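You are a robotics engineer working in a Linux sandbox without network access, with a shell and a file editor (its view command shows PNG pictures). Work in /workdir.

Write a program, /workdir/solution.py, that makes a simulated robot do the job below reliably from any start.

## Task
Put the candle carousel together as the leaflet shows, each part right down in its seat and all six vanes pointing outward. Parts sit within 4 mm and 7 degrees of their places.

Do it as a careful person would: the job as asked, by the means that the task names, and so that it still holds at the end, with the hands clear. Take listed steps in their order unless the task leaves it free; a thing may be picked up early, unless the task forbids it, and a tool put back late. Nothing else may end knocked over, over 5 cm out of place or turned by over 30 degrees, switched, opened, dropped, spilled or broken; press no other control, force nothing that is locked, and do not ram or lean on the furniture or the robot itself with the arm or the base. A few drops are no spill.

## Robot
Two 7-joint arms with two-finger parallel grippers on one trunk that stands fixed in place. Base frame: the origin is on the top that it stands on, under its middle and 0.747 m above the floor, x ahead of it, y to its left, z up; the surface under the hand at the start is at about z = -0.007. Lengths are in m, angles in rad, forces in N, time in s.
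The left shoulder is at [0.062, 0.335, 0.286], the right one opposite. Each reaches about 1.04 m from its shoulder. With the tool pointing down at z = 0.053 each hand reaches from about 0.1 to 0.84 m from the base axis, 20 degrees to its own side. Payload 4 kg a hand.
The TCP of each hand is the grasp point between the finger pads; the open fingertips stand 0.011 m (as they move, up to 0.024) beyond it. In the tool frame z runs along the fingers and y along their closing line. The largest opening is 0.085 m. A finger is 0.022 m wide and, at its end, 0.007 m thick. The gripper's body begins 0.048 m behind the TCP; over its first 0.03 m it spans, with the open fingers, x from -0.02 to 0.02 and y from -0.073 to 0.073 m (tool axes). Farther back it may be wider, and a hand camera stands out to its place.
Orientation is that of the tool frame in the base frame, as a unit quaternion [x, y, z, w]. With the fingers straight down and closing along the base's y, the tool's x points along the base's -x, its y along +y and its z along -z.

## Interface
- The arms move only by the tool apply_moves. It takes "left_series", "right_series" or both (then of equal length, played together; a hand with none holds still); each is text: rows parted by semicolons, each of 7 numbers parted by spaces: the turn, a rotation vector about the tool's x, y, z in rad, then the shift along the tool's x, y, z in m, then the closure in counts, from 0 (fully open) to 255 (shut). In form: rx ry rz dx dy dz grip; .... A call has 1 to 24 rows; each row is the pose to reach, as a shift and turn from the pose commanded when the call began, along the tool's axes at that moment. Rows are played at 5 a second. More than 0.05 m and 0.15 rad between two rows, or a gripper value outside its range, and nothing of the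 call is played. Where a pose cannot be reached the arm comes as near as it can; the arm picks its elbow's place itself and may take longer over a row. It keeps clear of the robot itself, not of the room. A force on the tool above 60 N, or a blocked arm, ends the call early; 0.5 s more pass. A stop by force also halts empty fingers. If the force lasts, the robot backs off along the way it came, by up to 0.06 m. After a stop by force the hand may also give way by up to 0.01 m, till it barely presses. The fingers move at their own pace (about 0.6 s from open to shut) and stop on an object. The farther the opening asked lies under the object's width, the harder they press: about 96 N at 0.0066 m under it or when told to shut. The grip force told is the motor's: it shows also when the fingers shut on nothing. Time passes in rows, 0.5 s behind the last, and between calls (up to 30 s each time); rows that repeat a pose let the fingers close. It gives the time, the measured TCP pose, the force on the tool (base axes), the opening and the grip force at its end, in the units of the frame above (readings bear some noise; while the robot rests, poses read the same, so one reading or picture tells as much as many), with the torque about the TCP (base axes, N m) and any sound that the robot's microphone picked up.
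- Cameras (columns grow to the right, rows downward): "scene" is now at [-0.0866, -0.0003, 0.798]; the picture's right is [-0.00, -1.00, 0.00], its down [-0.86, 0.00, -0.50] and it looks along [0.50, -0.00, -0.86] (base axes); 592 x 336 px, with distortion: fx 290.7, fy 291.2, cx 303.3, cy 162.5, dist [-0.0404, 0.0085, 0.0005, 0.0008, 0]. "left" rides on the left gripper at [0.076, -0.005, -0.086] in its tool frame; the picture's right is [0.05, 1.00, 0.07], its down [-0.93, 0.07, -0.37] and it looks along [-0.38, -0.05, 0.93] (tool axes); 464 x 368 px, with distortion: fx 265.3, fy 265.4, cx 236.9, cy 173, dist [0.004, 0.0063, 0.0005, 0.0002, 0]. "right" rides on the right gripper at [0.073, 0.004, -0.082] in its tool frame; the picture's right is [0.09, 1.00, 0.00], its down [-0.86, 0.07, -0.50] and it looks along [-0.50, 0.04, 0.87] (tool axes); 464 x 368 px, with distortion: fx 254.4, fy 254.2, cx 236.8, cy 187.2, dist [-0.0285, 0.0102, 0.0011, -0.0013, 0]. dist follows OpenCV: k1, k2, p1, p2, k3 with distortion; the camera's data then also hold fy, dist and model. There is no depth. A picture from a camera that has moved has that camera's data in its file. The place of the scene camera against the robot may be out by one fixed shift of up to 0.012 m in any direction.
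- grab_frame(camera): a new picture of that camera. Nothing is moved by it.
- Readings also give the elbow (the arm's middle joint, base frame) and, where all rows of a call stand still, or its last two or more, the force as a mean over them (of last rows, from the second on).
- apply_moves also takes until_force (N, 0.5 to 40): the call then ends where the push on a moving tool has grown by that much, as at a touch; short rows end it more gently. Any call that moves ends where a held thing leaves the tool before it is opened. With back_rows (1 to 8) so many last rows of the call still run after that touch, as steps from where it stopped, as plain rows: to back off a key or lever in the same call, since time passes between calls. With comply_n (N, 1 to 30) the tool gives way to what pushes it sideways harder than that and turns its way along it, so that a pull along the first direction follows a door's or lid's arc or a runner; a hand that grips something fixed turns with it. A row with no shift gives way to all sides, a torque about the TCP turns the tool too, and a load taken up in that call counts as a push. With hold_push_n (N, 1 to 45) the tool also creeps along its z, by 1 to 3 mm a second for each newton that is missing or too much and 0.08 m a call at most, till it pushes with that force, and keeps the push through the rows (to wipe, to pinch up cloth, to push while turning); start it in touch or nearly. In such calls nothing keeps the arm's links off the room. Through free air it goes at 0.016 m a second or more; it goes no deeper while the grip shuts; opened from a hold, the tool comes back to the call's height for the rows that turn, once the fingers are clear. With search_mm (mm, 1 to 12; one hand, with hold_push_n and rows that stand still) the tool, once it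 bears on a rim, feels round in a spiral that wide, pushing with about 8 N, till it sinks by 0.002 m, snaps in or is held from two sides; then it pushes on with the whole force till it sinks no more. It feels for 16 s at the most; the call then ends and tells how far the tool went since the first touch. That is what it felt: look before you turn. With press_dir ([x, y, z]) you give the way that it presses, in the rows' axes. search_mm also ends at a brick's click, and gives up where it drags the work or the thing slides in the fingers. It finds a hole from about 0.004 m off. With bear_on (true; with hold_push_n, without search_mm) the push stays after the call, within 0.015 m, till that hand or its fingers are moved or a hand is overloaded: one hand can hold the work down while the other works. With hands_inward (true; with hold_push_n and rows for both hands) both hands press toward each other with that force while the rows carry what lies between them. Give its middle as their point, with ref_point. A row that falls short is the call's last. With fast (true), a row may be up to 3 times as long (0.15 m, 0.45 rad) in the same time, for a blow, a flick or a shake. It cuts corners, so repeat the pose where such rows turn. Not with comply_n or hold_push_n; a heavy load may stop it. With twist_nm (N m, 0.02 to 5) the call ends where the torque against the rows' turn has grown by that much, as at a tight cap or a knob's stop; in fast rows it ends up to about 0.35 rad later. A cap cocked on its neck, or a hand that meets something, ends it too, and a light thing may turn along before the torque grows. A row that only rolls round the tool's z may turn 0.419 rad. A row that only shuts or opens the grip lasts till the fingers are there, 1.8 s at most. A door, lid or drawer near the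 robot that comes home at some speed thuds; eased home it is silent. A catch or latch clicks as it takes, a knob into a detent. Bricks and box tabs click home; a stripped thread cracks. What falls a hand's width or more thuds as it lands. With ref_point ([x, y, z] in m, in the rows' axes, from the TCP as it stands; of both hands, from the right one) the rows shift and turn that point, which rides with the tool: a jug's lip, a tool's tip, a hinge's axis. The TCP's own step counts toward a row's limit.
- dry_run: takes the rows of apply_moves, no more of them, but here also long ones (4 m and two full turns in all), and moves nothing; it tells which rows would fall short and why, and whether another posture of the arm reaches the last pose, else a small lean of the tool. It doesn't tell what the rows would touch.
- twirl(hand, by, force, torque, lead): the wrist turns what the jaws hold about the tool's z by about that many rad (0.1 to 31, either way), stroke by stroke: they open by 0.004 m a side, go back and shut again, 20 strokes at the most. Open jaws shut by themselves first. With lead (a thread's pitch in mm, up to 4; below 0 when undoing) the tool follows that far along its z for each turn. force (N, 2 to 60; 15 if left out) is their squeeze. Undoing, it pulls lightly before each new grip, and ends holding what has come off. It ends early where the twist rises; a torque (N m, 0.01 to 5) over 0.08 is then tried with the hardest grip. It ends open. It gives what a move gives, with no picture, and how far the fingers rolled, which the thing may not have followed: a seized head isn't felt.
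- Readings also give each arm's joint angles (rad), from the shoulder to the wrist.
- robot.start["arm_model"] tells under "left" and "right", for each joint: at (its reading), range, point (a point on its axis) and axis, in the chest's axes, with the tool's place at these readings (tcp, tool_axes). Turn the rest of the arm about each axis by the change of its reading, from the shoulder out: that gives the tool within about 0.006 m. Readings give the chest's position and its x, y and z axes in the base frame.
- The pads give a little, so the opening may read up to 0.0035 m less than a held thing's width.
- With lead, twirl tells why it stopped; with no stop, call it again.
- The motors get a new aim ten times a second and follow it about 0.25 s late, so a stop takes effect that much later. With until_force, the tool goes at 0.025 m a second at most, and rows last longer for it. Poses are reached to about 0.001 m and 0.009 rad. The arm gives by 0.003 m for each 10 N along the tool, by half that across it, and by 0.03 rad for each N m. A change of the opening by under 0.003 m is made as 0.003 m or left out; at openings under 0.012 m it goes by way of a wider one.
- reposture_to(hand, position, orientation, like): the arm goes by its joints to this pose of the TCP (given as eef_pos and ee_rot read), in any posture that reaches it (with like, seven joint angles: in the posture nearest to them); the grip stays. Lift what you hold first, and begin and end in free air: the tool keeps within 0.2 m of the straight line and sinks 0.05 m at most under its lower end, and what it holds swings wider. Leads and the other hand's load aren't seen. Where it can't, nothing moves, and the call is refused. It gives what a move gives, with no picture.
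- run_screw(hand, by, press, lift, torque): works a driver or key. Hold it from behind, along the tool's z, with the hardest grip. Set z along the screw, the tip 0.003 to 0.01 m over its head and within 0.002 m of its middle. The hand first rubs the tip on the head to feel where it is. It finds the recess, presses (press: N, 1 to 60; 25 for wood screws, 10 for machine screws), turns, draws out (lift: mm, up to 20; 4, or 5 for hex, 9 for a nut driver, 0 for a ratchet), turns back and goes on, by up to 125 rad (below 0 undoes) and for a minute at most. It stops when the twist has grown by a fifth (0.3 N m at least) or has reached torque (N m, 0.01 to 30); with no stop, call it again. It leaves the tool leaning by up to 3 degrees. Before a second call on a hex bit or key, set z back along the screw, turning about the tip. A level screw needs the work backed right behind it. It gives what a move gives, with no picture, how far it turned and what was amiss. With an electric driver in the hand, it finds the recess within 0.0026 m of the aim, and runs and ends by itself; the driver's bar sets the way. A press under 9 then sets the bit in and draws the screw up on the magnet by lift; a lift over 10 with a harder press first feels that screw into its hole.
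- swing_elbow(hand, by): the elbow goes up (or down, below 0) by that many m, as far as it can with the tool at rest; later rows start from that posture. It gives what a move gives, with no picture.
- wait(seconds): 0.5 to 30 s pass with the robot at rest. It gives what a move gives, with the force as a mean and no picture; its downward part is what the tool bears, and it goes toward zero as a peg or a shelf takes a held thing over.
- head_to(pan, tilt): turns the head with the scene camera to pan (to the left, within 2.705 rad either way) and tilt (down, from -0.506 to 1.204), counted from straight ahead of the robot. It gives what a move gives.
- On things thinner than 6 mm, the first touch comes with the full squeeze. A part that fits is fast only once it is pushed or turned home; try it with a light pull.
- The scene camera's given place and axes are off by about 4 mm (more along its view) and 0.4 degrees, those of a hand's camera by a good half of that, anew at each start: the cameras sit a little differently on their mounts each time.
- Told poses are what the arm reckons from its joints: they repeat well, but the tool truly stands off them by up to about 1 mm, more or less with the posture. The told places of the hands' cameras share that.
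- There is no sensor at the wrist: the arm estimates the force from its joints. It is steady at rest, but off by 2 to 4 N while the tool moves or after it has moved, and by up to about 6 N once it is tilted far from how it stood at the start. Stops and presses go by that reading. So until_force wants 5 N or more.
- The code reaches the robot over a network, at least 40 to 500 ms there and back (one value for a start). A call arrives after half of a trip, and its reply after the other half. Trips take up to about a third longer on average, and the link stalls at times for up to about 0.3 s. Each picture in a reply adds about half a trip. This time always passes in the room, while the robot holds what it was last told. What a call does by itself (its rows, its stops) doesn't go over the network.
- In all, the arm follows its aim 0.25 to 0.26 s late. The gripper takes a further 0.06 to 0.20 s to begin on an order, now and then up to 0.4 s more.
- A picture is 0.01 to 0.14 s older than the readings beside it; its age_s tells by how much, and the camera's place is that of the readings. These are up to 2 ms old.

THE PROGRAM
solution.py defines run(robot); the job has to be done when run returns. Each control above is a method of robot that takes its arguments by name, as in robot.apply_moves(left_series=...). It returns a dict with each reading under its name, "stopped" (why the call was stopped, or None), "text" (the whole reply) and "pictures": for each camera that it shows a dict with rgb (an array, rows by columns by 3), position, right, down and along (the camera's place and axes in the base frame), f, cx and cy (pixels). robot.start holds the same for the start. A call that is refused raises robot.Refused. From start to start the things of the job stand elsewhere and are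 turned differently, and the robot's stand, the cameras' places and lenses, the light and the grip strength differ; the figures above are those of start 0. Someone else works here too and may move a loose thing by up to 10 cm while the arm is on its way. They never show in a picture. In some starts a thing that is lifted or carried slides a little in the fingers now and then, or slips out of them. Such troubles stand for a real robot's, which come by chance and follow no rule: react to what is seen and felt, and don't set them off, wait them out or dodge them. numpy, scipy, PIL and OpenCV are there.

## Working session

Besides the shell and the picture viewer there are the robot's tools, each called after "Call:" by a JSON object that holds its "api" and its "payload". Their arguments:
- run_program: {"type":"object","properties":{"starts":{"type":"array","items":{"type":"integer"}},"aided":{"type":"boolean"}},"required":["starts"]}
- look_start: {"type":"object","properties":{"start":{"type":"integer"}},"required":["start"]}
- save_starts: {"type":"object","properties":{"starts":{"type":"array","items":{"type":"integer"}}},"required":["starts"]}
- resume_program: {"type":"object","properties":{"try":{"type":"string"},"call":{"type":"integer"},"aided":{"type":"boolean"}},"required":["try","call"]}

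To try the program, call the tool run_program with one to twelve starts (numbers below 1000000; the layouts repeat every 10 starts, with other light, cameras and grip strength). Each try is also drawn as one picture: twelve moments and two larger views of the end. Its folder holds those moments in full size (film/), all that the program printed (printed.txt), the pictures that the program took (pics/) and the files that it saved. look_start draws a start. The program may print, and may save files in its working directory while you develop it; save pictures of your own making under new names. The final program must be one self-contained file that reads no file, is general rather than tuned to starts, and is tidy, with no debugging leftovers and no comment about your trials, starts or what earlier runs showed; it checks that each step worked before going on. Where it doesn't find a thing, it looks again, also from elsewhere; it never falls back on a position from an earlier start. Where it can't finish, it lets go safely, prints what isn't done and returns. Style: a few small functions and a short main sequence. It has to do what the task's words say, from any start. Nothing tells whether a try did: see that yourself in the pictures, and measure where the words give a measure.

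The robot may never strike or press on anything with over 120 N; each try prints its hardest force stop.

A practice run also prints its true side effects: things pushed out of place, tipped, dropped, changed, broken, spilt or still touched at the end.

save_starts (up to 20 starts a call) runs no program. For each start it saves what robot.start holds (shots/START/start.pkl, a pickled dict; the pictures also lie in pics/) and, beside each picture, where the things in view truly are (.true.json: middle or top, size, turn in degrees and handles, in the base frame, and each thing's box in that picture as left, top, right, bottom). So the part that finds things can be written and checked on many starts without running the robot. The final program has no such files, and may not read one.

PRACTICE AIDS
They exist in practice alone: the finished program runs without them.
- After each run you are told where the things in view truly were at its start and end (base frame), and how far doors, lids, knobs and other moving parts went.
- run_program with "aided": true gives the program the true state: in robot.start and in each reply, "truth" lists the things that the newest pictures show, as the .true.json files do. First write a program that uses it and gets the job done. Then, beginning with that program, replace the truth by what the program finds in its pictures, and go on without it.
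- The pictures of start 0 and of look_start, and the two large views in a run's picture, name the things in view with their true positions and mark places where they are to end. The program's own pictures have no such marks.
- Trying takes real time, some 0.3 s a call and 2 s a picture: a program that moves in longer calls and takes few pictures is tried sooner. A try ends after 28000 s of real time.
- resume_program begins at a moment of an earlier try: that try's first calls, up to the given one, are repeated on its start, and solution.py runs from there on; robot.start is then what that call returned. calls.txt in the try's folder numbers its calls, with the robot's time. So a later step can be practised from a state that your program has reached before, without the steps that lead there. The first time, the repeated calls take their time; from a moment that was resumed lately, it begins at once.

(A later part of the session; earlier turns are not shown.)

View /workdir/v/s.png

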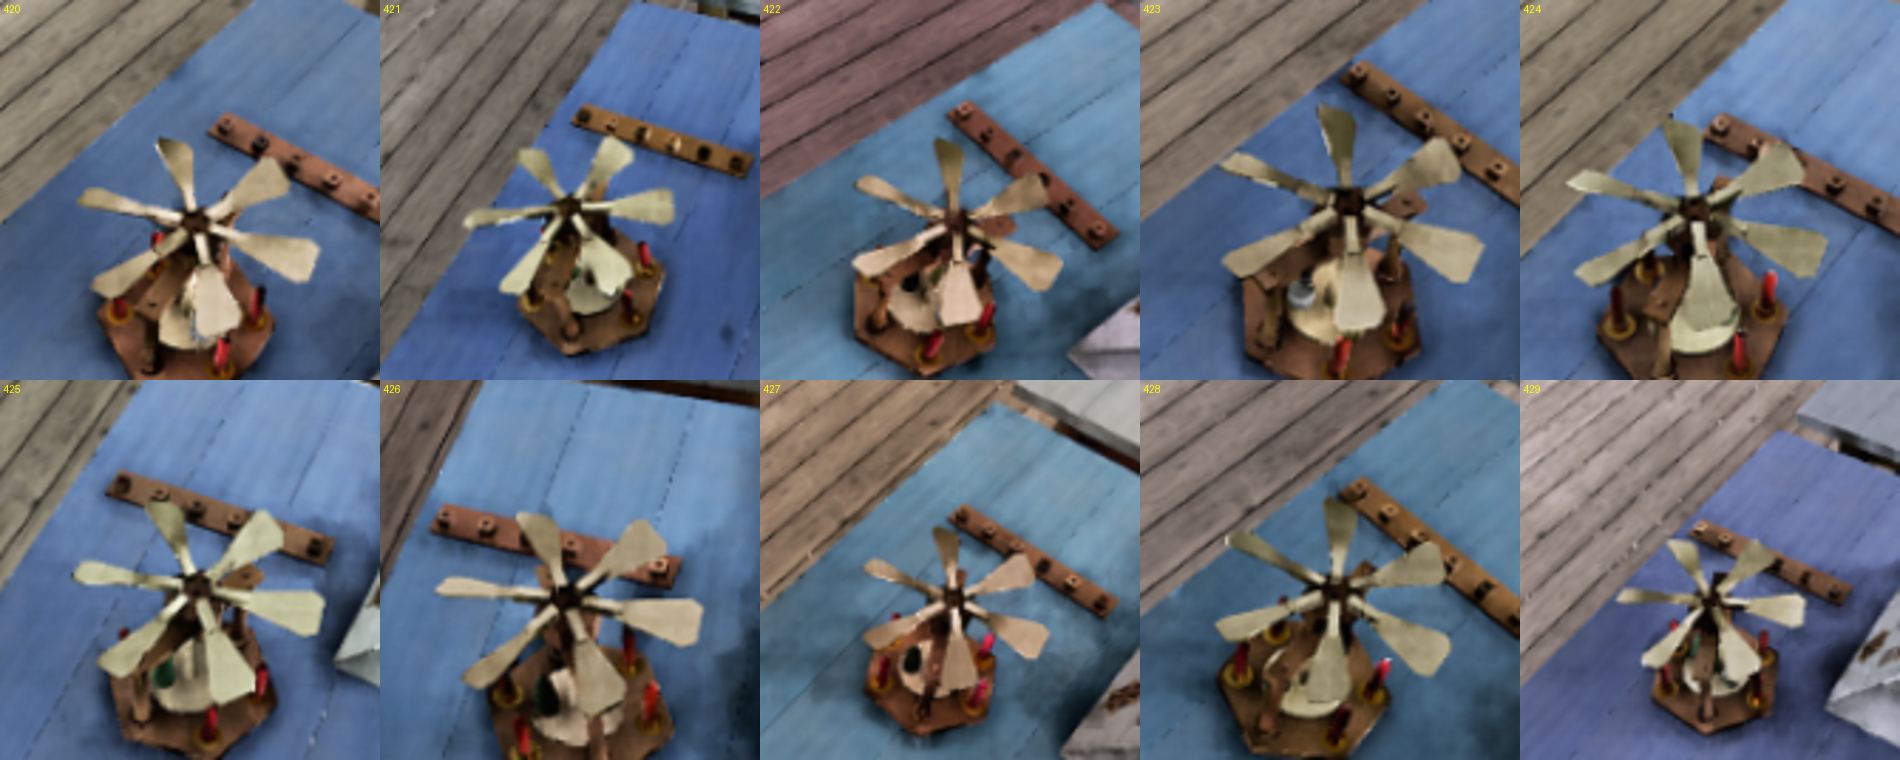

